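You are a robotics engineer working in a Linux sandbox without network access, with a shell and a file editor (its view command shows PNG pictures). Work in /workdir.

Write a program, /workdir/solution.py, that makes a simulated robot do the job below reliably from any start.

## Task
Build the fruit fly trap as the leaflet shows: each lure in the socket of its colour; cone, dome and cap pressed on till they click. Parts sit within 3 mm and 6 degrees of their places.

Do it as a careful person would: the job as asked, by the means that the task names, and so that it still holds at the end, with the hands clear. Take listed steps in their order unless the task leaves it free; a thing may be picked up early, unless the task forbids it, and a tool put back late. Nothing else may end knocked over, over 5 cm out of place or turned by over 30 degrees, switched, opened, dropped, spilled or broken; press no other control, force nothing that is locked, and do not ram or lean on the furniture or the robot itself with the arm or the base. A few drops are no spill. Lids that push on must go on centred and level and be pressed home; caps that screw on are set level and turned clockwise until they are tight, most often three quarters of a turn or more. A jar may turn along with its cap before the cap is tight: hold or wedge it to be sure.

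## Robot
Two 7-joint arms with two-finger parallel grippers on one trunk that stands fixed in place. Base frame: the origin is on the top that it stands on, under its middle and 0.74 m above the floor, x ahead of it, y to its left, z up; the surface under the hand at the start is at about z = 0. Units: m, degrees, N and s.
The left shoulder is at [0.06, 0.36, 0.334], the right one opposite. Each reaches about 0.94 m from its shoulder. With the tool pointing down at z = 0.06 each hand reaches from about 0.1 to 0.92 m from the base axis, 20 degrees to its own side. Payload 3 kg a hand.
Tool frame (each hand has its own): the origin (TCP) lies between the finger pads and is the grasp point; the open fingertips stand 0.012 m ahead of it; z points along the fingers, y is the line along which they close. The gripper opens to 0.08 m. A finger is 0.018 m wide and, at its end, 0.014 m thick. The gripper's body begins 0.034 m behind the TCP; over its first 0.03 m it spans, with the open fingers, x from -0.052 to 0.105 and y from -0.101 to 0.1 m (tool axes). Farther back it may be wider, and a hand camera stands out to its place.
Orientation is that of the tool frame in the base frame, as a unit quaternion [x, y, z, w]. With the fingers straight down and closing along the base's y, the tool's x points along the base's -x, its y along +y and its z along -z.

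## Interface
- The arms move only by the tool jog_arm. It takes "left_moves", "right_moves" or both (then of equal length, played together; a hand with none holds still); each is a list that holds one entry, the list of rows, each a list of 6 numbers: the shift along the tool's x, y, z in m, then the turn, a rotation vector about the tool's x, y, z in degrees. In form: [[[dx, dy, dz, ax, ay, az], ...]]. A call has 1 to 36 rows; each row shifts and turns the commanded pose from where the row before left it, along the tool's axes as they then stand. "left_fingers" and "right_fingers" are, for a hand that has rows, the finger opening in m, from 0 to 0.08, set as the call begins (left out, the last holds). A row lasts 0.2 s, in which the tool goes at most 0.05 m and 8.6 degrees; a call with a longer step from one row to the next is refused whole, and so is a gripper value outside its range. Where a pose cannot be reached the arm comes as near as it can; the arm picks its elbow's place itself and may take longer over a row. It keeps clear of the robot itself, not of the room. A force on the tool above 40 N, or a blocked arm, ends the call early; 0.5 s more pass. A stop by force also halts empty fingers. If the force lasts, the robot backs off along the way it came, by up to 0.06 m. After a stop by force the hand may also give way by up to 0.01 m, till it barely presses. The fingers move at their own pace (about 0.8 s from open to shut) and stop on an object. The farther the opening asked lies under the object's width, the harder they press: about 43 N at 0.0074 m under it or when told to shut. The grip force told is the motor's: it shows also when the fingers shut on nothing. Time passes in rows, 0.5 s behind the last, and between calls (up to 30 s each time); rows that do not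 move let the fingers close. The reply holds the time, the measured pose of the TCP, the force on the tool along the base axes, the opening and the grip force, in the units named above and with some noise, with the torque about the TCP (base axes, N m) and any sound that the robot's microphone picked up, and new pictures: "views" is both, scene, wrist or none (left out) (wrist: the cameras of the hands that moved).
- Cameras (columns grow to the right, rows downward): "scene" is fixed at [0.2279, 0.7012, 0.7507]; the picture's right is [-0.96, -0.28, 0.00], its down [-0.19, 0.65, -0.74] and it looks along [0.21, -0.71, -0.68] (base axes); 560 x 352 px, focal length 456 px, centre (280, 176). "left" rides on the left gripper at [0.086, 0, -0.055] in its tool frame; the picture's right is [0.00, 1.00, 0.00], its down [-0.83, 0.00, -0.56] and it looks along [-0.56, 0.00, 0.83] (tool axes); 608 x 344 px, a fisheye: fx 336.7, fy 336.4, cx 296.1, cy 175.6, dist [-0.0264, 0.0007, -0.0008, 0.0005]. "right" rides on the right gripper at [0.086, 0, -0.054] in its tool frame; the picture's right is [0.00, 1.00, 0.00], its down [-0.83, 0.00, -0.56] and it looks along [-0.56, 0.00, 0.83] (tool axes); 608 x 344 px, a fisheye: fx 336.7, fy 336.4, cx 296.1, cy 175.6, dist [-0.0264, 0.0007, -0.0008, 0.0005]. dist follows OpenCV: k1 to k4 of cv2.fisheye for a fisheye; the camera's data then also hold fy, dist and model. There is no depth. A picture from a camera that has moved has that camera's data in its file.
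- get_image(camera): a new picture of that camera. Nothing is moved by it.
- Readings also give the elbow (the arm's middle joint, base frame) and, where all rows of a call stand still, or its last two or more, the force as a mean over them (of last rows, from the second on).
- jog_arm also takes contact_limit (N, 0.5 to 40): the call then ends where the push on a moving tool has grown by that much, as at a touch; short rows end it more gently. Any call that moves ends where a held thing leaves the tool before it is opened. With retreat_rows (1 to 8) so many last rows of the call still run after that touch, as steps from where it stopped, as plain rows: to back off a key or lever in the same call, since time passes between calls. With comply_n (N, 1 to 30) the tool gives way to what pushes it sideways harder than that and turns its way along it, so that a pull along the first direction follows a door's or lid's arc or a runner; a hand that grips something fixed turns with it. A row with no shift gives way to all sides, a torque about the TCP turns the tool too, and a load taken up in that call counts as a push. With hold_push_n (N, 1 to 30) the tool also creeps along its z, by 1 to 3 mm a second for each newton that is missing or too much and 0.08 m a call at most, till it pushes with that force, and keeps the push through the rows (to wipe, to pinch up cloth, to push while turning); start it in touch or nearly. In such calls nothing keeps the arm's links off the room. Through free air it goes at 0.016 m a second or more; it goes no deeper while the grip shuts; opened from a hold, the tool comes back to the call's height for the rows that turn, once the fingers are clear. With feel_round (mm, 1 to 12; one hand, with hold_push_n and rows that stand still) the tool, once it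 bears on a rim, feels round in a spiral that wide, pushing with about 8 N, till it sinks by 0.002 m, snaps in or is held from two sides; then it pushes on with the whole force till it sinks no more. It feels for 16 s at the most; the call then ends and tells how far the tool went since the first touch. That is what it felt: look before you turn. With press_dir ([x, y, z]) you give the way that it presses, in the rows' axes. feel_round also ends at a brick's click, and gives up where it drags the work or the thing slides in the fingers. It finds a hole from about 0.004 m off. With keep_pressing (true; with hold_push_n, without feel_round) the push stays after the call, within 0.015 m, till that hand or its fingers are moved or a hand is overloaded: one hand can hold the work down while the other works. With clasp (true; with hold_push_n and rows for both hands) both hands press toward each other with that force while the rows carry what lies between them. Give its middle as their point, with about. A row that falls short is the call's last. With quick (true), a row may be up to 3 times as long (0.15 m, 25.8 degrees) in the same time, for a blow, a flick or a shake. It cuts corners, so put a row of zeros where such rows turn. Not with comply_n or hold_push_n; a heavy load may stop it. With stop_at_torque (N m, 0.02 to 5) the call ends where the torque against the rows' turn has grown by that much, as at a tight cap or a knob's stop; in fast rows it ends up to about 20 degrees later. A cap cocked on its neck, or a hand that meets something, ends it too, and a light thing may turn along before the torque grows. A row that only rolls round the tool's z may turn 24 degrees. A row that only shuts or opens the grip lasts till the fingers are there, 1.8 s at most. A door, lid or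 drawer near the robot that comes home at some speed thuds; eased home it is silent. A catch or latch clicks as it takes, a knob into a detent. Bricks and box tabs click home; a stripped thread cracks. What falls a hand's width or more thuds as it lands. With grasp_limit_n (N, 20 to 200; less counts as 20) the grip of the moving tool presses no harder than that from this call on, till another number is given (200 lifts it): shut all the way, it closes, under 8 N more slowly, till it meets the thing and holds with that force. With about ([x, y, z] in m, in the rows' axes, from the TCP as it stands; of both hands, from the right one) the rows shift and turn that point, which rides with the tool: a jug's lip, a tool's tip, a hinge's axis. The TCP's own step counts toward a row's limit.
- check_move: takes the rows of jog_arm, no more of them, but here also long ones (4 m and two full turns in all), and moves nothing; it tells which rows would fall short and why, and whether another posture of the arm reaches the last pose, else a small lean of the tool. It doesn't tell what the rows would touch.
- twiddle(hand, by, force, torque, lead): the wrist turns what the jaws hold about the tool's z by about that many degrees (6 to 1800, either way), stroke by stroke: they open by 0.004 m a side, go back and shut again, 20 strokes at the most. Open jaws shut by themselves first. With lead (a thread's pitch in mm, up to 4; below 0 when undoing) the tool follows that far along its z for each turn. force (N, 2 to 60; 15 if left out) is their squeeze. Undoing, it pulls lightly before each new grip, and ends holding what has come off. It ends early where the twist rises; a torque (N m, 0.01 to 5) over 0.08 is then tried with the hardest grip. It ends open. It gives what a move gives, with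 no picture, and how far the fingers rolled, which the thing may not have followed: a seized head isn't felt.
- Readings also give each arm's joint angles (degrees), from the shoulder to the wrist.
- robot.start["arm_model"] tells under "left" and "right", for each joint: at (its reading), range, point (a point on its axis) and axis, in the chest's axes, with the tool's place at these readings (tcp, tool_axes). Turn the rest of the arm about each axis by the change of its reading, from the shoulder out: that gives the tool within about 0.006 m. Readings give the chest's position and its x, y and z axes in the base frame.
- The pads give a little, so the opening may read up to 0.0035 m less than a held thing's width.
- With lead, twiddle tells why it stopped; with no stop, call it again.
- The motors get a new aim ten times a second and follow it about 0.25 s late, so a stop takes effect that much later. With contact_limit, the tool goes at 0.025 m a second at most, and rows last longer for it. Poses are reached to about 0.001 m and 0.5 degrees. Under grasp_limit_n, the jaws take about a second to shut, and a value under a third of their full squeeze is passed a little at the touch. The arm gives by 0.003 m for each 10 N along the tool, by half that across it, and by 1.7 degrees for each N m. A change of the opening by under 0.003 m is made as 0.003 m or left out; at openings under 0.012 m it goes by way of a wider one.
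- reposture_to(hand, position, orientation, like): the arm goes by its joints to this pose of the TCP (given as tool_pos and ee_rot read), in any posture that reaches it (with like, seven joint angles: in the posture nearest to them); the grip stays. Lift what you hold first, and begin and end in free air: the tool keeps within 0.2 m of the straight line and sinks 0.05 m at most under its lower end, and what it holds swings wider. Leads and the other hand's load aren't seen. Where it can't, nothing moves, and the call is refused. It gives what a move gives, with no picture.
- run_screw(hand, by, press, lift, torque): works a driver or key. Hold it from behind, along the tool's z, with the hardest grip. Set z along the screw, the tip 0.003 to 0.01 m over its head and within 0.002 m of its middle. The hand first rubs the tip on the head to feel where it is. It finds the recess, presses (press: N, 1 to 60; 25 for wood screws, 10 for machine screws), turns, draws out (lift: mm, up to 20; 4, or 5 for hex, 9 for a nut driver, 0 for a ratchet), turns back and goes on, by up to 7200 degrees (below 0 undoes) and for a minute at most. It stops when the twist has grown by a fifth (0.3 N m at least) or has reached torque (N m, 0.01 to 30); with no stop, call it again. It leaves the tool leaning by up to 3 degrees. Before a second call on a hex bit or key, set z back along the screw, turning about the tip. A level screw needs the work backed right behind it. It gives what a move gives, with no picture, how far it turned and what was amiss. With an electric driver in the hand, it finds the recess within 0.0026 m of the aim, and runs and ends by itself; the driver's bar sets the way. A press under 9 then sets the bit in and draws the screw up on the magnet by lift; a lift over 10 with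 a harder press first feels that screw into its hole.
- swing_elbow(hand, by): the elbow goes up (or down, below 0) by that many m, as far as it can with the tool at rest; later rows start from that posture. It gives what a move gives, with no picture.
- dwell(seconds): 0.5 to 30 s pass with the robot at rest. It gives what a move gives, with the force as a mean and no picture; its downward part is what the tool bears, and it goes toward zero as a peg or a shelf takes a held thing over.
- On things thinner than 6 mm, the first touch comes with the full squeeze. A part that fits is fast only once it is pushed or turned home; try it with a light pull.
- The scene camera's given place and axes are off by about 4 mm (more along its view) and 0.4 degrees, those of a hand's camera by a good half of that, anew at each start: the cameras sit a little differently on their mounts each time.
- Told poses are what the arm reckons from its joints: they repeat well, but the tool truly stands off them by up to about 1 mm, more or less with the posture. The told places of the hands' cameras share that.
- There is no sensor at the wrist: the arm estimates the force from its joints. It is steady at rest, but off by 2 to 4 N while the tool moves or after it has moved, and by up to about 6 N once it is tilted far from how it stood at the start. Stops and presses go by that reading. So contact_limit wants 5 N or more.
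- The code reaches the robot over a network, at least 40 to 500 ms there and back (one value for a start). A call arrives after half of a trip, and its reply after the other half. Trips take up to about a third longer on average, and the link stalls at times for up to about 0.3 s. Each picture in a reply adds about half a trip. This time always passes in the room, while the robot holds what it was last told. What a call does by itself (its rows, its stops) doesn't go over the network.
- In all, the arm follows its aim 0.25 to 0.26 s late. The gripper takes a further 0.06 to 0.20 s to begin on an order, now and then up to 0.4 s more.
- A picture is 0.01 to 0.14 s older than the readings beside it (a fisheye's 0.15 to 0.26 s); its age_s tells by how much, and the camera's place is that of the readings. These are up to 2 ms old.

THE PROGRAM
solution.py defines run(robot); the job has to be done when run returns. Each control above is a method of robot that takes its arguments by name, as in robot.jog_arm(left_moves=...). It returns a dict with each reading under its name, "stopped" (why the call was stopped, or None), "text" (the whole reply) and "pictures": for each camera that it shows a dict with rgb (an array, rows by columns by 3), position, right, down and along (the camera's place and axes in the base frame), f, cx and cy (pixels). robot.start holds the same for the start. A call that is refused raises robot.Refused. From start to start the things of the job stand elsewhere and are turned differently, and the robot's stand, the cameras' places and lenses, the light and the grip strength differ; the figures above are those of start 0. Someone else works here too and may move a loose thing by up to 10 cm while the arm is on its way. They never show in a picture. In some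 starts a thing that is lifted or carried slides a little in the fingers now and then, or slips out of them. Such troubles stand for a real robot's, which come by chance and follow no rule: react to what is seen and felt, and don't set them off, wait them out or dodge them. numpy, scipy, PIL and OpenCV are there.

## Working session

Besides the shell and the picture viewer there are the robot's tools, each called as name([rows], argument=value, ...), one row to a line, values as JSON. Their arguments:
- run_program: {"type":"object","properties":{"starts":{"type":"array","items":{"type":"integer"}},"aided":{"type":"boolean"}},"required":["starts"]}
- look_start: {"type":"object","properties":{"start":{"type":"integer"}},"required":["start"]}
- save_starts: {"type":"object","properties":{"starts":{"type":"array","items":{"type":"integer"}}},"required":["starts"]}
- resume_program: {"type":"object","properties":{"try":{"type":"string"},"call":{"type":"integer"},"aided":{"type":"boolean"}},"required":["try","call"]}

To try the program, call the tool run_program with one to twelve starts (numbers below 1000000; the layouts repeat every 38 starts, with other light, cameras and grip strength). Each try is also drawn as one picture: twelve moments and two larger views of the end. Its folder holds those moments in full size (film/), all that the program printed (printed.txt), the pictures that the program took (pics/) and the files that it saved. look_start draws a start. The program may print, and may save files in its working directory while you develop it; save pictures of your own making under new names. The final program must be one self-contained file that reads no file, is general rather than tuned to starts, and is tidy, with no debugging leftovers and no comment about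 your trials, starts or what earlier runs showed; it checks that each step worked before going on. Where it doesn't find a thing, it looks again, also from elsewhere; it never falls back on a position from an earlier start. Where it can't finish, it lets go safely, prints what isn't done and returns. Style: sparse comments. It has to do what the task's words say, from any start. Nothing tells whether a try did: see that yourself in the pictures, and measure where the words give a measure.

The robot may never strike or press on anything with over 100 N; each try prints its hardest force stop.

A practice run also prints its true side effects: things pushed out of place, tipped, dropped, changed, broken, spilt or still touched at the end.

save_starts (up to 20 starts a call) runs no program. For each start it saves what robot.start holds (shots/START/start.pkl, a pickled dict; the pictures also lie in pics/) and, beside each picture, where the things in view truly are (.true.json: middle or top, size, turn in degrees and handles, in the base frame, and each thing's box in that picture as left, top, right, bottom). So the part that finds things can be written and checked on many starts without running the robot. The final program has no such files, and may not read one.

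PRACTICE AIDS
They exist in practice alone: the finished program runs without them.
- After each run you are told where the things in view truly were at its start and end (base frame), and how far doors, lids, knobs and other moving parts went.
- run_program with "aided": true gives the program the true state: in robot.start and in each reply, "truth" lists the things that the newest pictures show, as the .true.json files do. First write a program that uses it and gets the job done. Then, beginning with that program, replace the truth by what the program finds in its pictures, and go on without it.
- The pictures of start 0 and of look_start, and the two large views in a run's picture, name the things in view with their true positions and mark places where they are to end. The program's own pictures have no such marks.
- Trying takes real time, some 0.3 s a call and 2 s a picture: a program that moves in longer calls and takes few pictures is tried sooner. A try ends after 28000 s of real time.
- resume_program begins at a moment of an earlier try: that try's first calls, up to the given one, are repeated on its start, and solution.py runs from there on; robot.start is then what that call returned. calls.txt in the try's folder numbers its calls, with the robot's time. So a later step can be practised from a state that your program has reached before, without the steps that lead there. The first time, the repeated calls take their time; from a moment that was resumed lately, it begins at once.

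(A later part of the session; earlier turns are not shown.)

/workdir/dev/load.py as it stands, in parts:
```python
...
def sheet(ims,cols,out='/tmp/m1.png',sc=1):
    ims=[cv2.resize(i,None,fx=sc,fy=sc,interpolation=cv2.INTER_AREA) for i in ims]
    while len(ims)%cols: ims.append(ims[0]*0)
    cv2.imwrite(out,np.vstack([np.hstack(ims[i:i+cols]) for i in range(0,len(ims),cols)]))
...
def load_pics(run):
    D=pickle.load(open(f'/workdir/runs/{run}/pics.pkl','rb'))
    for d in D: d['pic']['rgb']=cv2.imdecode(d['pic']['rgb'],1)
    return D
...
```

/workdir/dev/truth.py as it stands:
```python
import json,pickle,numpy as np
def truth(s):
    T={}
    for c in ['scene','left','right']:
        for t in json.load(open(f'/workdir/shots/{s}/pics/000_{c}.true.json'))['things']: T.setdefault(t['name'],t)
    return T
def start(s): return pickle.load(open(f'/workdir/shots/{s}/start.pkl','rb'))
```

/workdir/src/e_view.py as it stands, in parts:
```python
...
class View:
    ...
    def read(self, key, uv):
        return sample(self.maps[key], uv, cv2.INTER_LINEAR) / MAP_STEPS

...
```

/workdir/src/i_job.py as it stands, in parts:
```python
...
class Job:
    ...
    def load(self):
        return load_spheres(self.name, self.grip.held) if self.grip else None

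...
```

```bash
cd /workdir && ls runs | tail -30; cat dev/lib.py dev/data.py dev/tplan.py dev/t3.py; cat runs/011_start8/log.txt | cut -c1-230 | head -190
```

```text
008_start15
008_start17
008_start18
008_start27
008_start3
008_start31
008_start34
008_start35
008_start4
008_start8
008_start9
009_start0
009_start1
009_start22
009_start7
010_start14
010_start29
010_start5
011_start0
011_start1
011_start12
011_start18
011_start2
011_start22
011_start24
011_start3
011_start4
011_start6
011_start8
011_start9
import glob,sys,os
os.chdir('/workdir'); sys.path.insert(0,'/workdir/dev')
exec('\n'.join(open(f).read() for f in sorted(glob.glob('/workdir/src/*.py'))))
import pickle,glob,numpy as np
NAMES = {'trap bowl':'bowl','black entry cone':'cone','clear dome':'dome','green wick cage':'cage','pink wick':'wick','green hanger cap':'cap','red lure':'red lure','white lure':'white lure','blue lure':'blue lure','leaflet':'leaflet'}
def survey(path):
    D=pickle.load(open(path,'rb')); T={}
    for d in D:
        for t in d['read'].get('truth') or []: T[NAMES.get(t['name'],t['name'])]=t
    return D,T
exec(open('/workdir/dev/load.py').read())
from truth import truth
import time
def leaflet_boxes(t):
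    flat=turn(UP,t['yaw']+90); foot=np.array([*t['centre'][:2],0])+flat@[-.0965,0,0]; face=flat@turn([0,1,0],LEAFLET_LEAN); W=LEAFLET_HALF_WIDTH
    return [box(foot+face@[.012,0,.161],[.015,W+.004,.166],face),box(foot+flat@[.1,0,0],[.1,W+.006,.004],flat),box(foot+flat@[.15,0,.045],[.05,W+.004,.045],flat),box(foot+flat@[.175,0,.11],[.025,W+.004,.11],flat)]
def layout(s):
    T={NAMES.get(n):t for n,t in truth(s).items()}
    return {n:tpose(T[n]) for n in PARTS if n in T}, leaflet_boxes(T['leaflet']) if 'leaflet' in T else []
def obst(P,B,n): return {h:Obstacles({m:p for m,p in P.items() if m!=n},B,robot_spheres(HANDS[h=='left'],PARKED,.08)) for h in HANDS}
if __name__=='__main__':
  for s in map(int,sys.argv[1:]):
    P,B=layout(s); out=[]; t=time.time()
    if BOWL not in P: print(s,'no bowl'); continue
    bowl=P[BOWL]
    for n in (CONE,RED,WHITE,BLUE,DOME,CAGE,WICK,CAP):
        seat=seat_of(n,bowl); rs=raised(seat,LET_GO.get(n,0)+.004)
        if n in P:
            txt=n[:4]
            for k in range(4):
                c,take,leave=plan_move(n,P[n],rs,OVER[n]-SEAT[n],obst(P,B,n))
                if take is None or not np.isfinite(c): txt+=' FAIL%s'%P[n].foot[:2]; break
                txt+=' %s%d:%.0f'%(take.hand[0],round(take.grip.pitch()),c)
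                if leave is None: break
                P[n]=leave.pose; txt+='>'
            out.append(txt)
        P[n]=seat
    print(s,bowl.foot[:2],'%.0fs'%(time.time()-t),' | '.join(out),flush=True)
exec(open('/workdir/dev/load.py').read())
ims=[]
for run,names in (('011_start24',(CONE,RED,WHITE,CAGE,WICK,CAP)),('011_start22',(CONE,BLUE,WHITE,CAGE,WICK,CAP))):
    D=load_pics(run)
    for n in names:
        d=[d for d in D if d['name']==n and d['tag']=='aim' and d['held']][0]; v=view_of(d); v.shade([]); p,R=rd_pose(d['read'],d['cam']); h=held_of(d)[n]
        f=refine([v],n,h,IN_FINGERS@np.kron(np.eye(2),R.T),p,(30,20,14,10,7,5,5))
        im=draw(v,n,f.pose,5,z=3); c=(v.project(middle(n,f.pose))*3).astype(int); im=cv2.copyMakeBorder(im,300,300,300,300,0)
        ims.append(cv2.resize(im[c[1]+300-290:c[1]+300+290,c[0]+300-(170 if n not in(CAP,CONE,CAGE) else 290):][:, :(340 if n not in(CAP,CONE,CAGE) else 580)],None,fx=1 if n not in(CAP,CONE,CAGE) else .72,fy=1 if n not in(CAP,CONE,CAGE) else .72,interpolation=cv2.INTER_AREA))
thin=[i for i in ims if i.shape[0]==580]; fat=[i for i in ims if i.shape[0]!=580]
cv2.imwrite('/tmp/m1.png',np.hstack([i[:,50:-50] for i in thin])); sheet(fat,3,'/tmp/m2.png')
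[32 70] survey {'left': [2.2, 1.1, 4.3, -2.3, -1.0, -0.5], 'right': [0.2, 0.8, 0.6, 1.2, -0.5, 1.3]} boxes 12 missing [] 
[32 70] === pick cone right pitch 0 cost 0.2
[35 76]   confirm cone True 0.79 [0.2545 0.1468 0.    ] err [0.5, -0.2, 0.0] tilt 0/0.0
[39 84]   held w 36.3 [-0.0, 0.6, 12.8] err [0.8, -0.3, -0.0] tilt 0/0.0 | seen 0.62 [0.2, 0.6, 12.7] -0.8 err [0.9, -0.3, 0.1] tilt 0/0.8
[43 90]   held w 36.3 [-0.0, 0.6, 12.8] err [-0.1, -0.8, 0.1] tilt 0/0.2 | seen 0.66 [0.2, 0.0, 12.2] -0.2 err [0.4, -0.7, 0.7] tilt 0/0.4
[43 90]   confirm bowl True 0.81 [ 0.4634 -0.2346  0.    ] err [0.4, 0.4, 0.0] tilt 0/0.0 yaw 0.4
[46 94]   held w 36.3 [-0.0, 0.6, 12.8] err [-0.4, -0.6, -0.5] tilt 0/0.3 | seen 0.40 [0.5, 0.5, 11.6] 2.6 err [0.3, -1.7, 0.7] tilt 0/2.4
[46 94]   confirm bowl True 0.75 [ 0.4633 -0.2346  0.    ] err [0.3, 0.4, 0.0] tilt 0/0.0 yaw 0.8
[48 98]      z 1.1 xy [0.0, 0.4] F [-0.0, 1.0, 2.0]
[49 99]      z 0.9 xy [0.3, 0.4] F [-1.0, 0.0, 5.0]
[50 100]      z 0.7 xy [0.6, 0.5] F [-2.0, 0.0, 10.0]
[51 102]      z 0.5 xy [0.7, 0.5] F [-2.0, 0.0, 13.0]
[52 103]    .. ['heard: snap']
[52 103]      z -0.1 xy [0.3, 0.5] F [-3.0, -0.0, 14.0]
[53 105]      z -0.4 xy [-0.3, 0.2] F [-0.0, 0.0, 3.0]
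[56 109]   confirm bowl True 0.85 [ 0.4614 -0.2345  0.    ] err [0.4, 0.5, 0.0] tilt 0/0.0 yaw 0.4
[56 109]   done cone [([0.461, -0.235, 0.049], 0, [0.034, 0.064]), ([0.461, -0.235, 0.024], 0, [0.0, 0.048])]
[56 109] === pick red lure left pitch 0 cost 0.2
[59 119]   confirm red lure True 0.84 [0.4282 0.2522 0.    ] err [0.2, -0.8, 0.0] tilt 0/0.0
[63 127]   held w 16.3 [-0.5, 0.5, 59.8] err [-1.0, -1.0, 0.0] tilt 1/0.0 | seen 0.75 [-0.4, 0.5, 59.7] -0.1 err [-1.0, -1.1, 0.1] tilt 1/0.1
[67 134]   held w 15.9 [-0.5, 0.5, 59.8] err [-1.5, -1.0, 0.7] tilt 1/0.1 | seen 0.71 [-1.9, 0.3, 61.8] 3.2 err [-1.1, -0.7, -1.3] tilt 1/3.1
[67 134]   confirm bowl True 0.85 [ 0.4613 -0.2357  0.    ] err [0.3, -0.7, 0.0] tilt 0/0.0 yaw 0.8
[70 138]   held w 15.9 [-0.5, 0.5, 59.8] err [-1.5, -1.7, 0.8] tilt 1/0.1 | seen 0.57 [-0.3, 0.5, 61.8] 1.4 err [-0.5, -1.6, -1.2] tilt 1/1.5
[70 138]   confirm bowl True 0.79 [ 0.4611 -0.2356  0.    ] err [0.1, -0.6, 0.0] tilt 0/0.0 yaw 0.9
[72 142]      z 0.4 xy [0.2, -0.2] F [0.0, 1.0, 1.0]
[75 147]   confirm bowl True 0.81 [ 0.4609 -0.2354  0.    ] err [-1.1, -0.4, 0.0] tilt 0/0.0 yaw 0.7
[75 147]   done red lure [([0.422, -0.232, 0.036], 0, [0.004, 0.068]), ([0.462, -0.235, 0.024], 0, [0.0, 0.048])]
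[75 147] === pick white lure left pitch -12 cost 0.4
[78 154]   confirm white lure True 0.73 [0.3623 0.3909 0.    ] err [0.3, -0.1, 0.0] tilt 0/0.0
[82 161]   held w 16.3 [11.7, -0.2, 60.5] err [-0.9, -0.1, 0.0] tilt 0/0.0 | seen 0.79 [16.0, 0.3, 53.0] -3.2 err [3.1, -0.6, 6.4] tilt 0/3.2
[86 170]   held w 16.3 [11.7, -0.2, 60.5] err [0.0, -1.5, 0.2] tilt 0/0.1 | seen 0.71 [13.1, -0.1, 59.0] 1.0 err [-0.4, 0.7, 1.4] tilt 0/1.1
[86 170]   confirm bowl True 0.86 [ 0.4615 -0.2354  0.    ] err [-0.5, -0.4, 0.0] tilt 0/0.0 yaw 1.5
[89 174]   held w 16.3 [11.7, -0.2, 60.5] err [-0.3, -1.5, 0.2] tilt 0/0.1 | seen 0.58 [13.3, 0.3, 59.0] 0.2 err [-0.3, 0.5, 1.3] tilt 0/0.2
[89 174]   confirm bowl True 0.66 [ 0.4624 -0.2352 -0.    ] err [0.4, -0.2, -0.0] tilt 0/0.0 yaw 0.7
[91 178]      z 0.4 xy [0.2, 0.0] F [0.0, -1.0, 1.0]
[94 183]   confirm bowl True 0.77 [ 0.4619 -0.2345 -0.    ] err [-0.1, -0.5, -0.0] tilt 0/0.0 yaw -0.3
[94 183]   done white lure [([0.48, -0.269, 0.036], 0, [0.004, 0.068]), ([0.462, -0.234, 0.024], 0, [0.0, 0.048])]
[94 183] === pick blue lure left pitch 0 cost 0.3
[96 188]   confirm blue lure True 0.77 [0.3328 0.0496 0.    ] err [-0.2, -0.4, 0.0] tilt 0/0.0
[100 197]   held w 16.3 [-1.1, 0.0, 60.1] err [-0.1, 0.4, 0.0] tilt 1/0.0 | seen 0.73 [-0.4, 0.2, 58.5] 2.8 err [-1.9, -1.1, 1.6] tilt 1/2.8
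[104 204]   held w 16.3 [-1.1, 0.0, 60.1] err [0.1, 0.8, 0.4] tilt 1/0.2 | seen 0.76 [-1.6, 0.3, 60.3] 0.9 err [-0.1, 1.0, 0.2] tilt 1/0.7
[104 204]   confirm bowl True 0.84 [ 0.4614 -0.2337 -0.    ] err [-0.6, 0.3, -0.0] tilt 0/0.0 yaw -0.1
[107 208]   held w 16.3 [-1.1, 0.0, 60.1] err [-0.4, 0.7, -0.2] tilt 1/0.2 | seen 0.73 [-1.3, 0.4, 60.3] 0.5 err [-0.8, 1.0, -0.4] tilt 1/0.8
[107 208]   confirm bowl True 0.75 [ 0.4609 -0.2338 -0.    ] err [-1.1, 0.2, -0.0] tilt 0/0.0 yaw -0.7
[109 211]    .. ['stopped in row 6']
[109 211]      z 16.5 xy [-0.1, -0.5] F [-0.0, -2.0, -2.0]
[110 211]    TRUTH moved bowl [0.462, -0.235, 0.024] [0.459, -0.239, 0.024] 0
[110 211]    TRUTH moved red lure [0.422, -0.232, 0.036] [0.419, -0.238, 0.036] 0
[110 211]    TRUTH moved white lure [0.48, -0.27, 0.036] [0.478, -0.275, 0.036] 0
[110 211]    TRUTH moved cone [0.462, -0.235, 0.049] [0.459, -0.239, 0.049] 0
[110 229]    .. ['the left tool went since the first touch: [-0.0032, -0.0045, -0.0003]']
[110 229]      z 0.1 xy [-3.0, -5.6] F [-0.0, 0.0, 6.0]
[113 234]   confirm bowl True 0.77 [ 0.4582 -0.2391 -0.    ] err [-0.8, -0.1, -0.0] tilt 0/0.0 yaw -2.0
[113 234]   done blue lure [([0.48, -0.205, 0.036], 0, [0.004, 0.068]), ([0.459, -0.239, 0.024], 0, [0.0, 0.048])]
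[113 234] === pick dome left pitch -24 cost 1.2
[115 241]    seek dome 1 0.16 [-0.104 -0.15   0.066] [ 0.03 -1.   -0.02] err [-209.2, -4.8, 11.0] tilt 0/91.0
[115 241]   confirm dome True 0.12 [ 0.108  -0.1975  0.    ] err [1.0, 1.5, 0.0] tilt 0/0.0
[119 249]   held w 47.4 [41.2, 0.8, 93.8] err [1.2, 0.8, 0.0] tilt 0/0.0 | seen 0.61 [41.3, 1.0, 92.2] -2.1 err [0.8, -0.3, 1.4] tilt 0/2.1
[123 256]   held w 47.4 [41.2, 0.8, 93.8] err [0.3, 1.0, 0.4] tilt 0/0.2 | seen 0.62 [40.9, 1.0, 92.2] -1.5 err [0.1, -0.0, 1.9] tilt 0/1.6
[123 256]   confirm bowl True 0.68 [ 0.4586 -0.2408 -0.    ] err [-0.4, -1.8, -0.0] tilt 0/0.0 yaw -2.0
[126 259]   held w 47.4 [41.2, 0.8, 93.8] err [0.7, 0.7, 0.4] tilt 0/0.3 | seen 0.60 [41.4, 0.8, 92.2] -1.9 err [0.5, -0.1, 1.7] tilt 0/1.6
[126 259]   confirm bowl True 0.63 [ 0.4589 -0.2404 -0.    ] err [-0.1, -1.4, -0.0] tilt 0/0.0 yaw -2.0
[128 263]      z 1.7 xy [0.2, -0.4] F [1.0, 2.0, 4.0]
[129 264]      z 1.6 xy [0.3, -0.4] F [1.0, 3.0, 7.0]
[130 266]      z 1.6 xy [0.5, -0.4] F [0.0, 3.0, 9.0]
[131 267]      z 1.5 xy [0.5, -0.5] F [-0.0, 4.0, 13.0]
[132 268]      z 1.5 xy [0.6, -0.7] F [-1.0, 5.0, 15.0]
[133 270]      z 1.4 xy [0.8, -0.5] F [-1.0, 4.0, 17.0]
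[134 271]      z 1.3 xy [1.1, -1.2] F [-1.0, 4.0, 19.0]
[135 272]      z 1.2 xy [1.1, -1.3] F [-1.0, 4.0, 20.0]
[136 274]    .. ['heard: snap']
[136 274]      z 0.4 xy [1.5, -1.7] F [-2.0, 5.0, 22.0]
[137 275]      z 0.4 xy [1.5, -1.6] F [1.0, 1.0, 10.0]
[140 281]    seek trap 1 0.16 [ 0.452 -0.272  0.   ] [0. 0. 1.] err [-8.1, -31.1, 0.0] tilt 0/0.0
[140 281]   confirm trap True 0.16 [ 0.4595 -0.2426  0.    ] err [-0.5, -1.6, 0.0] tilt 0/0.0
[140 281]   done dome [([0.46, -0.241, 0.094], 0, [0.04, 0.148]), ([0.46, -0.241, 0.024], 0, [0.0, 0.048])]
[140 281] === pick cage left pitch 24 cost 1.4
[143 288]   confirm cage True 0.69 [ 0.2529 -0.4064  0.    ] err [-0.1, -0.4, 0.0] tilt 0/0.0
[147 296]   held w 37.4 [-22.1, 0.3, 49.9] err [-0.4, -0.3, 0.0] tilt 0/0.0 | seen 0.65 [-19.1, 0.4, 47.7] -1.3 err [-1.5, -0.5, 3.2] tilt 0/1.3
[151 302]   held w 37.4 [-22.1, 0.3, 49.9] err [-0.5, -0.5, -0.8] tilt 0/0.1 | seen 0.73 [-18.9, 0.8, 47.9] -2.2 err [-1.7, -0.5, 2.3] tilt 0/2.3
[151 302]   confirm trap True 0.73 [ 0.4589 -0.2418  0.    ] err [-1.1, -0.8, 0.0] tilt 0/0.0
[154 306]   held w 37.4 [-22.1, 0.3, 49.9] err [-0.3, 0.1, -0.1] tilt 0/0.1 | seen 0.77 [-16.6, 0.6, 49.0] -5.6 err [-2.2, -0.5, 2.9] tilt 0/5.7
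[154 306]   confirm trap True 0.73 [ 0.4591 -0.2417  0.    ] err [-0.9, -0.7, 0.0] tilt 0/0.0
[156 311]      z 3.5 xy [-0.6, 0.2] F [-1.0, 1.0, -1.0]
[159 316]   confirm trap True 0.69 [ 0.4594 -0.2423  0.    ] err [0.4, -1.3, 0.0] tilt 0/0.0
[159 316]   done cage [([0.459, -0.242, 0.133], 0, [0.106, 0.16]), ([0.459, -0.241, 0.024], 0, [0.0, 0.048])]
[159 316] === pick wick left pitch 0 cost 0.2
[162 323]   confirm wick True 0.87 [ 0.3945 -0.1089  0.    ] err [0.5, -0.9, 0.0] tilt 0/0.0
[166 331]   held w 17.0 [-2.5, -0.3, 58.9] err [-0.5, -2.5, 0.0] tilt 0/0.0 | seen 0.68 [-4.5, -0.0, 61.7] -1.4 err [-1.0, -5.2, -2.9] tilt 0/1.4
[170 337]   held w 17.0 [-2.5, -0.3, 58.9] err [-0.5, -2.5, -0.1] tilt 0/0.2 | seen 0.63 [-4.3, -0.1, 61.3] -1.0 err [-1.0, -4.9, -2.5] tilt 0/1.2
[170 337]   confirm trap True 0.66 [ 0.4601 -0.2422  0.    ] err [1.1, -1.2, 0.0] tilt 0/0.0
[173 341]   held w 17.0 [-2.5, -0.3, 58.9] err [-0.4, -2.3, 0.2] tilt 1/0.4 | seen 0.62 [-3.7, -0.1, 61.2] -1.4 err [-0.7, -4.3, -2.1] tilt 1/1.3
[173 341]   confirm trap True 0.69 [ 0.4601 -0.242   0.    ] err [1.1, -1.0, 0.0] tilt 0/0.0
[175 346]      z 4.8 xy [-0.1, -0.2] F [-1.0, -1.0, -2.0]
[178 351]   confirm trap True 0.68 [ 0.4601 -0.2419  0.    ] err [1.1, -0.9, 0.0] tilt 0/0.0
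[178 351]   done wick [([0.461, -0.24, 0.14], 0, [0.11, 0.17]), ([0.459, -0.241, 0.024], 0, [0.0, 0.048])]
[178 351] === pick cap right pitch 0 cost 0.2
[183 362]   confirm cap True 0.87 [0.3915 0.0492 0.    ] err [0.5, 0.2, 0.5] tilt 0/0.0
[187 369]   held w 47.4 [-0.1, 0.1, 29.9] err [0.4, -0.4, 0.5] tilt 0/0.0 | seen 0.77 [-0.1, 0.2, 29.7] 1.0 err [0.6, -0.8, 0.7] tilt 0/1.0
[191 376]   held w 47.4 [-0.1, 0.1, 29.9] err [0.7, -0.4, -0.2] tilt 0/0.2 | seen 0.77 [-0.1, 0.1, 29.5] 0.5 err [0.9, -0.5, 0.2] tilt 0/0.5
[191 376]   confirm trap True 0.82 [ 0.4596 -0.2417  0.    ] err [0.6, -0.7, 0.0] tilt 0/0.0
[194 380]   held w 47.4 [-0.1, 0.1, 29.9] err [0.5, 0.2, 0.7] tilt 0/0.3 | seen 0.65 [0.0, 0.1, 29.8] 3.5 err [2.1, -0.7, 0.8] tilt 0/3.3
[194 380]   confirm trap True 0.83 [ 0.4598 -0.2416  0.    ] err [0.8, -0.6, 0.0] tilt 0/0.0
[196 385]    .. ['stopped in row 1']
[196 385]      z 1.2 xy [-0.1, 0.4] F [-0.0, -0.0, 2.0]
[197 386]      z 1.1 xy [-0.0, 0.4] F [0.0, -1.0, 3.0]
[198 387]      z 1.0 xy [0.1, 0.3] F [-2.0, -2.0, 8.0]
[199 389]      z 0.9 xy [0.2, 0.3] F [-3.0, -2.0, 11.0]
[200 390]      z 0.7 xy [0.7, 0.3] F [-4.0, -2.0, 15.0]
[201 392]    .. ['heard: snap']
[201 392]      z -0.2 xy [0.7, 0.3] F [-5.0, -2.0, 15.0]
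[202 393]      z -0.2 xy [0.6, 0.2] F [1.0, 0.0, 4.0]
[205 398]   confirm trap True 0.83 [ 0.4605 -0.2414  0.    ] err [0.5, -0.4, 0.0] tilt 0/0.0
[205 398]   done cap [([0.46, -0.241, 0.168], 0, [0.14, 0.196]), ([0.46, -0.241, 0.024], 0, [0.0, 0.048])]
[206 402] end cpu 72
```

View /workdir/start0/pics/000_scene.png

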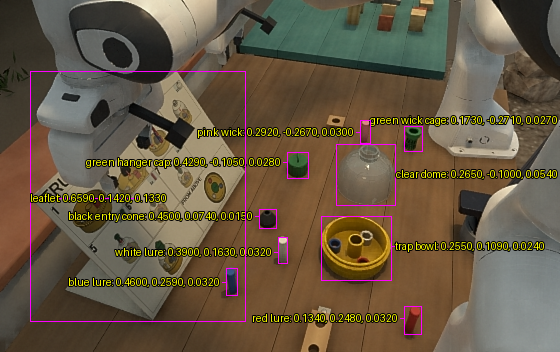

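```bash
cd /workdir && cat > dev/t7.py <<'EOF'
exec(open('/workdir/dev/load.py').read())
run=sys.argv[1]; ns=list(map(int,sys.argv[2:]))
D=load_pics(run)
ims=[np.clip(d['pic']['rgb'][:,:,::-1]*1.2,0,255).astype(np.uint8) for d in D if d['n'] in ns]
sheet(ims,3)
EOF
python dev/t7.py 011_start8 59 63 67 70 75 86 89 104 107 113 123 126; cat runs/011_start0/log.txt | cut -c1-200 | sed -n 1,175p
```

```text
[32 124] survey {'left': [1.5, 2.5, -3.4, 2.9, -2.9, 3.0], 'right': [2.0, -0.1, -1.2, -3.4, 5.2, -2.1]} boxes 12 missing [] 
[32 124] === pick cone right pitch 0 cost 0.2
[35 148]   confirm cone True 0.77 [0.4498 0.0725 0.    ] err [-0.2, -1.5, 0.0] tilt 0/0.0
[39 156]   held w 36.3 [-1.2, 0.7, 13.8] err [-0.9, -0.7, 0.0] tilt 0/0.0 | seen 0.49 [-0.9, 0.9, 13.4] -1.2 err [-0.9, -0.9, 0.4] tilt 0/1.2
[43 165]   held w 36.3 [-1.2, 0.7, 13.8] err [-0.6, -0.3, -0.4] tilt 0/0.3 | seen 0.61 [-0.4, 1.1, 12.9] 1.6 err [0.3, -1.3, 0.5] tilt 0/1.7
[43 165]   confirm bowl True 0.83 [0.2547 0.1074 0.    ] err [-0.3, -1.6, 0.0] tilt 0/0.0 yaw 0.2
[46 170]   held w 36.3 [-1.2, 0.7, 13.8] err [-1.3, -0.5, 0.7] tilt 0/0.4 | seen 0.57 [0.9, 1.1, 12.0] 0.6 err [0.6, -2.0, 2.4] tilt 0/1.0
[46 170]   confirm bowl True 0.77 [0.2545 0.1074 0.    ] err [-0.5, -1.6, 0.0] tilt 0/0.0 yaw 0.3
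[48 175]      z 1.3 xy [0.7, 0.0] F [0.0, 0.0, 4.0]
[49 176]      z 1.1 xy [0.8, 0.3] F [-1.0, -1.0, 8.0]
[50 178]      z 1.0 xy [0.6, 0.5] F [0.0, -1.0, 10.0]
[51 180]      z 1.1 xy [1.0, 1.4] F [-0.0, -1.0, 14.0]
[52 182]      z 1.0 xy [1.0, 1.4] F [-1.0, -2.0, 17.0]
[53 183]    .. ['heard: snap']
[53 183]      z -0.1 xy [0.7, 0.7] F [-1.0, -4.0, 21.0]
[54 185]      z -0.1 xy [0.4, 0.2] F [1.0, 2.0, 5.0]
[57 191]   confirm bowl True 0.87 [0.2554 0.1064 0.    ] err [-0.6, -1.6, 0.0] tilt 0/0.0 yaw 0.3
[57 191]   done cone [([0.256, 0.108, 0.049], 0, [0.034, 0.064]), ([0.256, 0.108, 0.024], 0, [0.0, 0.048])]
[57 191] === pick red lure right pitch -36 cost 3.2
[60 199]   confirm red lure True 0.91 [0.1332 0.2482 0.    ] err [-0.8, 0.2, 0.0] tilt 0/0.0
[64 208]   held w 15.9 [36.3, 0.3, 52.7] err [-1.5, 0.7, -0.0] tilt 1/0.0 | seen 0.76 [37.4, 0.4, 50.8] -2.0 err [-1.3, -0.2, 1.0] tilt 1/2.0
[68 216]   held w 15.9 [36.3, 0.3, 52.7] err [-1.2, -0.2, -0.2] tilt 1/0.4 | seen 0.67 [35.2, 1.1, 52.4] 0.5 err [-1.9, -0.8, 0.7] tilt 1/0.6
[68 216]   confirm bowl True 0.82 [0.2555 0.1063 0.    ] err [-0.5, -1.7, 0.0] tilt 0/0.0 yaw 1.4
[71 222]   held w 15.9 [36.3, 0.3, 52.7] err [-1.5, 0.1, -0.6] tilt 1/0.3 | seen 0.64 [34.4, 0.9, 53.2] 1.2 err [-2.8, -0.2, 0.1] tilt 1/1.1
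[71 222]    seek bowl 1 0.00 [0. 0. 0.] [0. 0. 1.] err [-256.0, -108.0, 0.0] tilt 0/0.0 yaw -33.0
[71 222]   confirm bowl True 0.54 [0.256 0.106 0.   ] err [0.0, -2.0, 0.0] tilt 0/0.0 yaw 0.3
[73 227]      z -0.3 xy [0.0, 1.0] F [0.0, -1.0, 3.0]
[76 232]   confirm bowl True 0.78 [0.2565 0.1058 0.    ] err [-0.5, -1.2, 0.0] tilt 0/0.0 yaw 0.1
[76 232]   done red lure [([0.236, 0.141, 0.036], 0, [0.004, 0.068]), ([0.257, 0.107, 0.024], 0, [0.0, 0.048])]
[76 232] === pick white lure right pitch 0 cost 0.2
[78 237]   confirm white lure True 0.81 [0.3903 0.162  0.    ] err [0.3, -1.0, 0.0] tilt 0/0.0
[82 246]   held w 16.2 [-0.3, 0.3, 59.9] err [0.1, -1.9, 0.0] tilt 1/0.0 | seen 0.71 [0.6, 0.5, 58.7] 1.2 err [1.0, -0.7, 1.2] tilt 1/1.2
[86 256]   held w 16.2 [-0.3, 0.3, 59.9] err [0.3, -1.6, -0.6] tilt 1/0.3 | seen 0.72 [0.6, 0.5, 58.6] 1.0 err [1.2, -0.4, 0.7] tilt 1/1.2
[86 256]   confirm bowl True 0.87 [0.2565 0.1068 0.    ] err [-0.5, -0.2, 0.0] tilt 0/0.0 yaw 0.5
[89 261]   held w 16.2 [-0.3, 0.3, 59.9] err [0.1, -2.2, 0.2] tilt 1/0.1 | seen 0.58 [4.7, 0.5, 58.5] -3.4 err [1.9, 0.4, 1.5] tilt 1/3.4
[89 261]   confirm bowl True 0.74 [0.2578 0.1066 0.    ] err [0.8, -0.4, 0.0] tilt 0/0.0 yaw -0.1
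[91 266]      z -0.2 xy [0.2, 0.1] F [1.0, -0.0, -0.0]
[94 272]   confirm bowl True 0.82 [0.2578 0.1064 0.    ] err [-0.2, -1.6, 0.0] tilt 0/0.0 yaw 0.6
[94 272]   done white lure [([0.239, 0.073, 0.036], 0, [0.004, 0.068]), ([0.258, 0.108, 0.024], 0, [0.0, 0.048])]
[94 272] === pick blue lure right pitch 0 cost 0.1
[96 277]   confirm blue lure True 0.82 [0.4606 0.2581 0.    ] err [0.6, -0.9, 0.0] tilt 0/0.0
[100 286]   held w 16.2 [-1.2, 0.4, 61.2] err [-0.5, -2.2, 0.0] tilt 2/0.0 | seen 0.69 [-0.4, 0.5, 60.0] 1.4 err [0.4, -0.9, 1.2] tilt 2/1.4
[103 293]   held w 15.9 [-1.2, 0.4, 61.2] err [-2.2, -0.1, -0.1] tilt 0/0.4 | seen 0.69 [0.5, 1.0, 60.4] 0.6 err [-0.2, -0.8, 0.7] tilt 0/0.5
[103 293]   confirm bowl True 0.83 [0.2572 0.1061 0.    ] err [-0.8, -1.9, 0.0] tilt 0/0.0 yaw 0.4
[106 298]   held w 15.9 [-1.2, 0.4, 61.2] err [-1.8, -0.4, -0.3] tilt 0/0.1 | seen 0.65 [0.5, 1.2, 60.3] 0.7 err [0.3, -1.2, 0.6] tilt 0/0.6
[106 298]   confirm bowl True 0.82 [0.2573 0.1062 0.    ] err [-0.7, -1.8, 0.0] tilt 0/0.0 yaw 0.0
[108 302]    .. ['stopped in row 5']
[108 302]      z 16.8 xy [0.0, 0.5] F [2.0, 1.0, -0.0]
[109 321]    .. ['the right tool went since the first touch: [-0.0024, -0.0047, -0.0002]']
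[109 321]      z -0.1 xy [-1.9, -3.5] F [1.0, 0.0, 7.0]
[112 327]   confirm bowl True 0.82 [0.2577 0.1025 0.    ] err [-0.3, -1.5, 0.0] tilt 0/0.0 yaw 0.4
[112 327]   done blue lure [([0.297, 0.104, 0.036], 0, [0.004, 0.068]), ([0.258, 0.104, 0.024], 0, [0.0, 0.048])]
[112 327] === pick dome left pitch 0 cost 0.3
[117 341]   confirm dome True 0.68 [ 0.2662 -0.099   0.    ] err [1.2, 1.0, 0.0] tilt 0/0.0
[121 350]   held w 46.8 [-1.1, -0.4, 99.6] err [1.9, 0.5, -0.0] tilt 0/0.0 | seen 0.70 [-1.1, -0.0, 97.8] 2.6 err [-0.6, 0.2, 1.7] tilt 0/2.6
[124 357]   held w 46.8 [-1.1, -0.4, 99.6] err [0.4, 1.4, -0.3] tilt 0/0.3 | seen 0.69 [2.7, 0.2, 98.6] -1.6 err [-0.7, -0.6, 0.7] tilt 0/1.8
[124 357]   confirm bowl True 0.85 [0.2573 0.1034 0.    ] err [-0.7, -0.6, 0.0] tilt 0/0.0 yaw 0.4
[127 362]   held w 46.5 [-1.1, -0.4, 99.6] err [-0.0, 2.0, 6.6] tilt 0/0.2 | seen 0.72 [2.1, 0.4, 105.4] -0.9 err [-1.4, -0.2, 0.8] tilt 0/1.0
[127 362]    seek bowl 1 0.00 [0. 0. 0.] [0. 0. 1.] err [-258.0, -104.0, 0.0] tilt 0/0.0 yaw -30.0
[127 362]   confirm bowl True 0.57 [0.257  0.1037 0.    ] err [-1.0, -0.3, 0.0] tilt 0/0.0 yaw 0.4
[129 365]    .. ['stopped in row 3']
[129 365]      z 8.3 xy [0.6, -0.4] F [0.0, 0.0, 3.0]
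[130 365]    TRUTH moved bowl [0.257, 0.103, 0.024] [0.252, 0.101, 0.024] 0
[130 365]    TRUTH moved white lure [0.237, 0.068, 0.036] [0.229, 0.067, 0.036] 0
[130 365]    TRUTH moved blue lure [0.297, 0.103, 0.036] [0.293, 0.098, 0.036] 0
[130 365]    TRUTH moved cone [0.257, 0.103, 0.049] [0.252, 0.101, 0.049] 0
[130 383]    .. ['the left tool went since the first touch: [-0.0051, -0.001, -0.0003]']
[130 383]      z 7.7 xy [-4.2, -1.0] F [1.0, 1.0, 9.0]
[131 385]      z 53.2 xy [-5.4, 0.2] F [-0.0, 0.0, 0.0]
Trying again: the dome did not go home.
[134 391]   held w 46.5 [-1.1, -0.4, 99.6] err [1.1, 0.8, 6.2] tilt 0/0.2 | seen 0.74 [2.6, 0.1, 105.5] -1.3 err [-0.9, -0.7, 0.3] tilt 0/1.5
[134 391]   confirm bowl True 0.70 [0.2514 0.101  0.    ] err [-0.6, 0.0, 0.0] tilt 0/0.0 yaw 4.4
[137 396]   held w 46.5 [-1.1, -0.4, 99.6] err [1.0, 1.0, 6.1] tilt 0/0.4 | seen 0.65 [2.5, 0.0, 105.5] -1.0 err [-1.1, -0.5, 0.2] tilt 0/0.9
[137 396]    seek bowl 1 0.00 [0. 0. 0.] [0. 0. 1.] err [-252.0, -101.0, 0.0] tilt 0/0.0 yaw -26.0
[137 396]   confirm bowl True 0.45 [0.2517 0.1012 0.    ] err [-0.3, 0.2, 0.0] tilt 0/0.0 yaw 4.4
[139 400]    .. ['stopped in row 4']
[139 400]      z 7.7 xy [0.6, -0.7] F [2.0, -1.0, 4.0]
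[140 400]    TRUTH moved bowl [0.251, 0.1, 0.024] [0.246, 0.101, 0.024] 0
[140 400]    TRUTH moved white lure [0.228, 0.067, 0.036] [0.221, 0.069, 0.036] 0
[140 400]    TRUTH moved blue lure [0.291, 0.097, 0.036] [0.286, 0.095, 0.036] 0
[140 400]    TRUTH moved cone [0.251, 0.1, 0.049] [0.246, 0.101, 0.049] 0
[140 418]    .. ['the left tool went since the first touch: [-0.0048, 0.0018, -0.0001]']
[140 418]      z 7.6 xy [-4.1, 1.1] F [1.0, -1.0, 9.0]
[141 420]      z 52.4 xy [-4.5, 2.9] F [-0.0, -1.0, -2.0]
Trying again: the dome did not go home.
[144 425]   held w 46.5 [-1.1, -0.4, 99.6] err [1.3, -0.1, 5.7] tilt 0/0.1 | seen 0.65 [2.7, -0.1, 104.5] -2.1 err [-0.6, -0.3, 0.8] tilt 0/2.2
[144 425]    seek bowl 1 0.00 [0. 0. 0.] [0. 0. 1.] err [-246.0, -101.0, 0.0] tilt 0/0.0 yaw -22.0
[144 425]   confirm bowl True 0.58 [0.2459 0.1011 0.    ] err [-0.1, 0.1, 0.0] tilt 0/0.0 yaw 8.4
[147 430]   held w 46.5 [-1.1, -0.4, 99.6] err [1.9, 0.1, 6.8] tilt 0/0.2 | seen 0.73 [2.6, 0.2, 105.3] -1.1 err [-0.8, -0.0, 1.1] tilt 0/1.2
[147 430]    seek bowl 1 0.00 [0. 0. 0.] [0. 0. 1.] err [-246.0, -101.0, 0.0] tilt 0/0.0 yaw -22.0
[147 430]   confirm bowl True 0.46 [0.2459 0.1013 0.    ] err [-0.1, 0.3, 0.0] tilt 0/0.0 yaw 8.4
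[149 434]    .. ['stopped in row 4']
[149 434]      z 8.2 xy [0.7, -0.1] F [2.0, -0.0, 2.0]
[150 434]    TRUTH moved bowl [0.245, 0.101, 0.024] [0.243, 0.096, 0.024] 0
[150 434]    TRUTH moved red lure [0.23, 0.139, 0.036] [0.231, 0.135, 0.036] 0
[150 434]    TRUTH moved white lure [0.22, 0.07, 0.036] [0.215, 0.066, 0.036] 0
[150 434]    TRUTH moved blue lure [0.285, 0.095, 0.036] [0.282, 0.087, 0.036] 0
[150 434]    TRUTH moved cone [0.245, 0.101, 0.049] [0.243, 0.096, 0.049] 0
[150 452]    .. ['the left tool went since the first touch: [-0.0026, -0.0044, 0.0]']
[150 452]      z 7.6 xy [-1.0, -5.1] F [0.0, -0.0, 9.0]
[151 454]      z 52.4 xy [-2.9, -3.9] F [1.0, 2.0, -0.0]
Trying again: the dome did not go home.
[154 459]   held w 46.5 [-1.1, -0.4, 99.6] err [2.0, -1.4, 6.1] tilt 0/0.2 | seen 0.69 [3.3, 0.2, 104.5] -2.4 err [0.1, -0.4, 1.2] tilt 0/2.3
[154 459]    seek bowl 1 0.00 [0. 0. 0.] [0. 0. 1.] err [-242.0, -96.0, 0.0] tilt 0/0.0 yaw -17.0
[154 459]   confirm bowl True 0.51 [0.2425 0.0957 0.    ] err [0.5, -0.3, 0.0] tilt 0/0.0 yaw 13.4
[157 464]   held w 46.5 [-1.1, -0.4, 99.6] err [2.5, -1.2, 5.9] tilt 1/0.4 | seen 0.83 [3.5, 0.2, 105.0] -1.9 err [-0.1, 0.2, 0.5] tilt 1/2.1
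[157 464]    seek bowl 1 0.00 [0. 0. 0.] [0. 0. 1.] err [-242.0, -96.0, 0.0] tilt 0/0.0 yaw -17.0
[157 464]   confirm bowl True 0.54 [0.2427 0.096  0.    ] err [0.7, 0.0, 0.0] tilt 0/0.0 yaw 13.4
[159 468]    .. ['stopped in row 4']
[159 468]      z 7.6 xy [0.2, -0.4] F [-0.0, -0.0, 2.0]
[160 468]    TRUTH moved bowl [0.241, 0.097, 0.024] [0.235, 0.094, 0.024] 0
[160 468]    TRUTH moved red lure [0.229, 0.136, 0.036] [0.226, 0.133, 0.036] 0
[160 468]    TRUTH moved white lure [0.214, 0.068, 0.036] [0.206, 0.067, 0.036] 0
[160 468]    TRUTH moved blue lure [0.28, 0.089, 0.036] [0.274, 0.082, 0.036] 0
[160 468]    TRUTH moved cone [0.241, 0.097, 0.049] [0.235, 0.094, 0.049] 0
[160 485]    .. ['the left tool went since the first touch: [-0.0044, -0.0032, -0.0004]']
[160 485]      z 7.1 xy [-4.1, -3.3] F [0.0, 1.0, 9.0]
[161 488]      z 52.7 xy [-5.0, -2.7] F [0.0, -0.0, -1.0]
Trying again: the dome did not go home.
[164 493]   held w 46.2 [-1.1, -0.4, 99.6] err [2.2, -3.2, 5.5] tilt 0/0.5 | seen 0.82 [4.7, 0.1, 105.0] -1.7 err [-0.5, 0.1, 0.1] tilt 0/1.9
[164 493]    seek bowl 1 0.00 [0. 0. 0.] [0. 0. 1.] err [-235.0, -94.0, 0.0] tilt 0/0.0 yaw -13.0
[164 493]   confirm bowl True 0.53 [0.2354 0.0934 0.    ] err [0.4, -0.6, 0.0] tilt 0/0.0 yaw 17.4
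[167 498]   held w 46.2 [-1.1, -0.4, 99.6] err [1.9, -2.7, 5.4] tilt 0/0.3 | seen 0.81 [4.3, 0.0, 105.0] -1.6 err [-0.5, 0.4, -0.0] tilt 0/1.4
[167 498]    seek bowl 1 0.00 [0. 0. 0.] [0. 0. 1.] err [-235.0, -94.0, 0.0] tilt 0/0.0 yaw -13.0
[167 498]   confirm bowl False 0.45 [0.2354 0.0934 0.    ] err [0.4, -0.6, 0.0] tilt 0/0.0 yaw 17.4
[167 498] search bowl
[171 509]    seek bowl 2 0.00 [0. 0. 0.] [0. 0. 1.] err [-235.0, -94.0, 0.0] tilt 0/0.0 yaw -13.0
[173 515]    seek bowl 3 0.43 [0.235 0.093 0.   ] [0. 0. 1.] err [-0.1, -0.7, 0.0] tilt 0/0.0 yaw -153.0
[175 520]    seek bowl 4 0.20 [0.636 0.049 0.   ] [0. 0. 1.] err [400.6, -44.7, 0.0] tilt 0/0.0 yaw 176.9
Trying again: the dome left the fingers.
[184 548] search dome
[185 551]    .. ['stopped (left hand): the held thing left the tool; the commanded pose is now the measured one']
[189 563]    seek dome 2 0.21 [0.369 0.108 0.   ] [0. 0. 1.] err [7.4, -3.0, -22.0] tilt 22/0.0
[191 570]    seek dome 3 0.23 [0.312 0.111 0.066] [ 1.   -0.01 -0.02] err [3.6, -0.9, -11.0] tilt 22/91.0
[193 577]    seek dome 4 0.22 [0.832 0.491 0.066] [-0.99  0.13 -0.02] err [416.8, 387.2, -11.0] tilt 22/91.0
[207 618]    seek dome 11 0.21 [0.359 0.117 0.   ] [0. 0. 1.] err [-3.1, 6.1, -22.0] tilt 22/0.0
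[222 660]    seek dome 18 0.21 [0.359 0.117 0.   ] [0. 0. 1.] err [-3.1, 6.1, -22.0] tilt 22/0.0
[236 700]    seek dome 25 0.21 [0.359 0.117 0.   ] [0. 0. 1.] err [-3.1, 6.1, -22.0] tilt 22/0.0
[251 749]    seek dome 32 0.22 [0.372 0.153 0.066] [-0.35 -0.94 -0.02] err [-8.9, -8.3, -11.0] tilt 22/91.0
[265 790]    seek dome 39 0.22 [0.372 0.153 0.066] [-0.35 -0.94 -0.02] err [-8.9, -8.3, -11.0] tilt 22/91.0
[280 839]    seek dome 46 0.22 [0.372 0.153 0.066] [-0.35 -0.94 -0.02] err [-8.9, -8.3, -11.0] tilt 22/91.0
Not done: the dome is nowhere to be seen.
[281 846] end cpu 91
```

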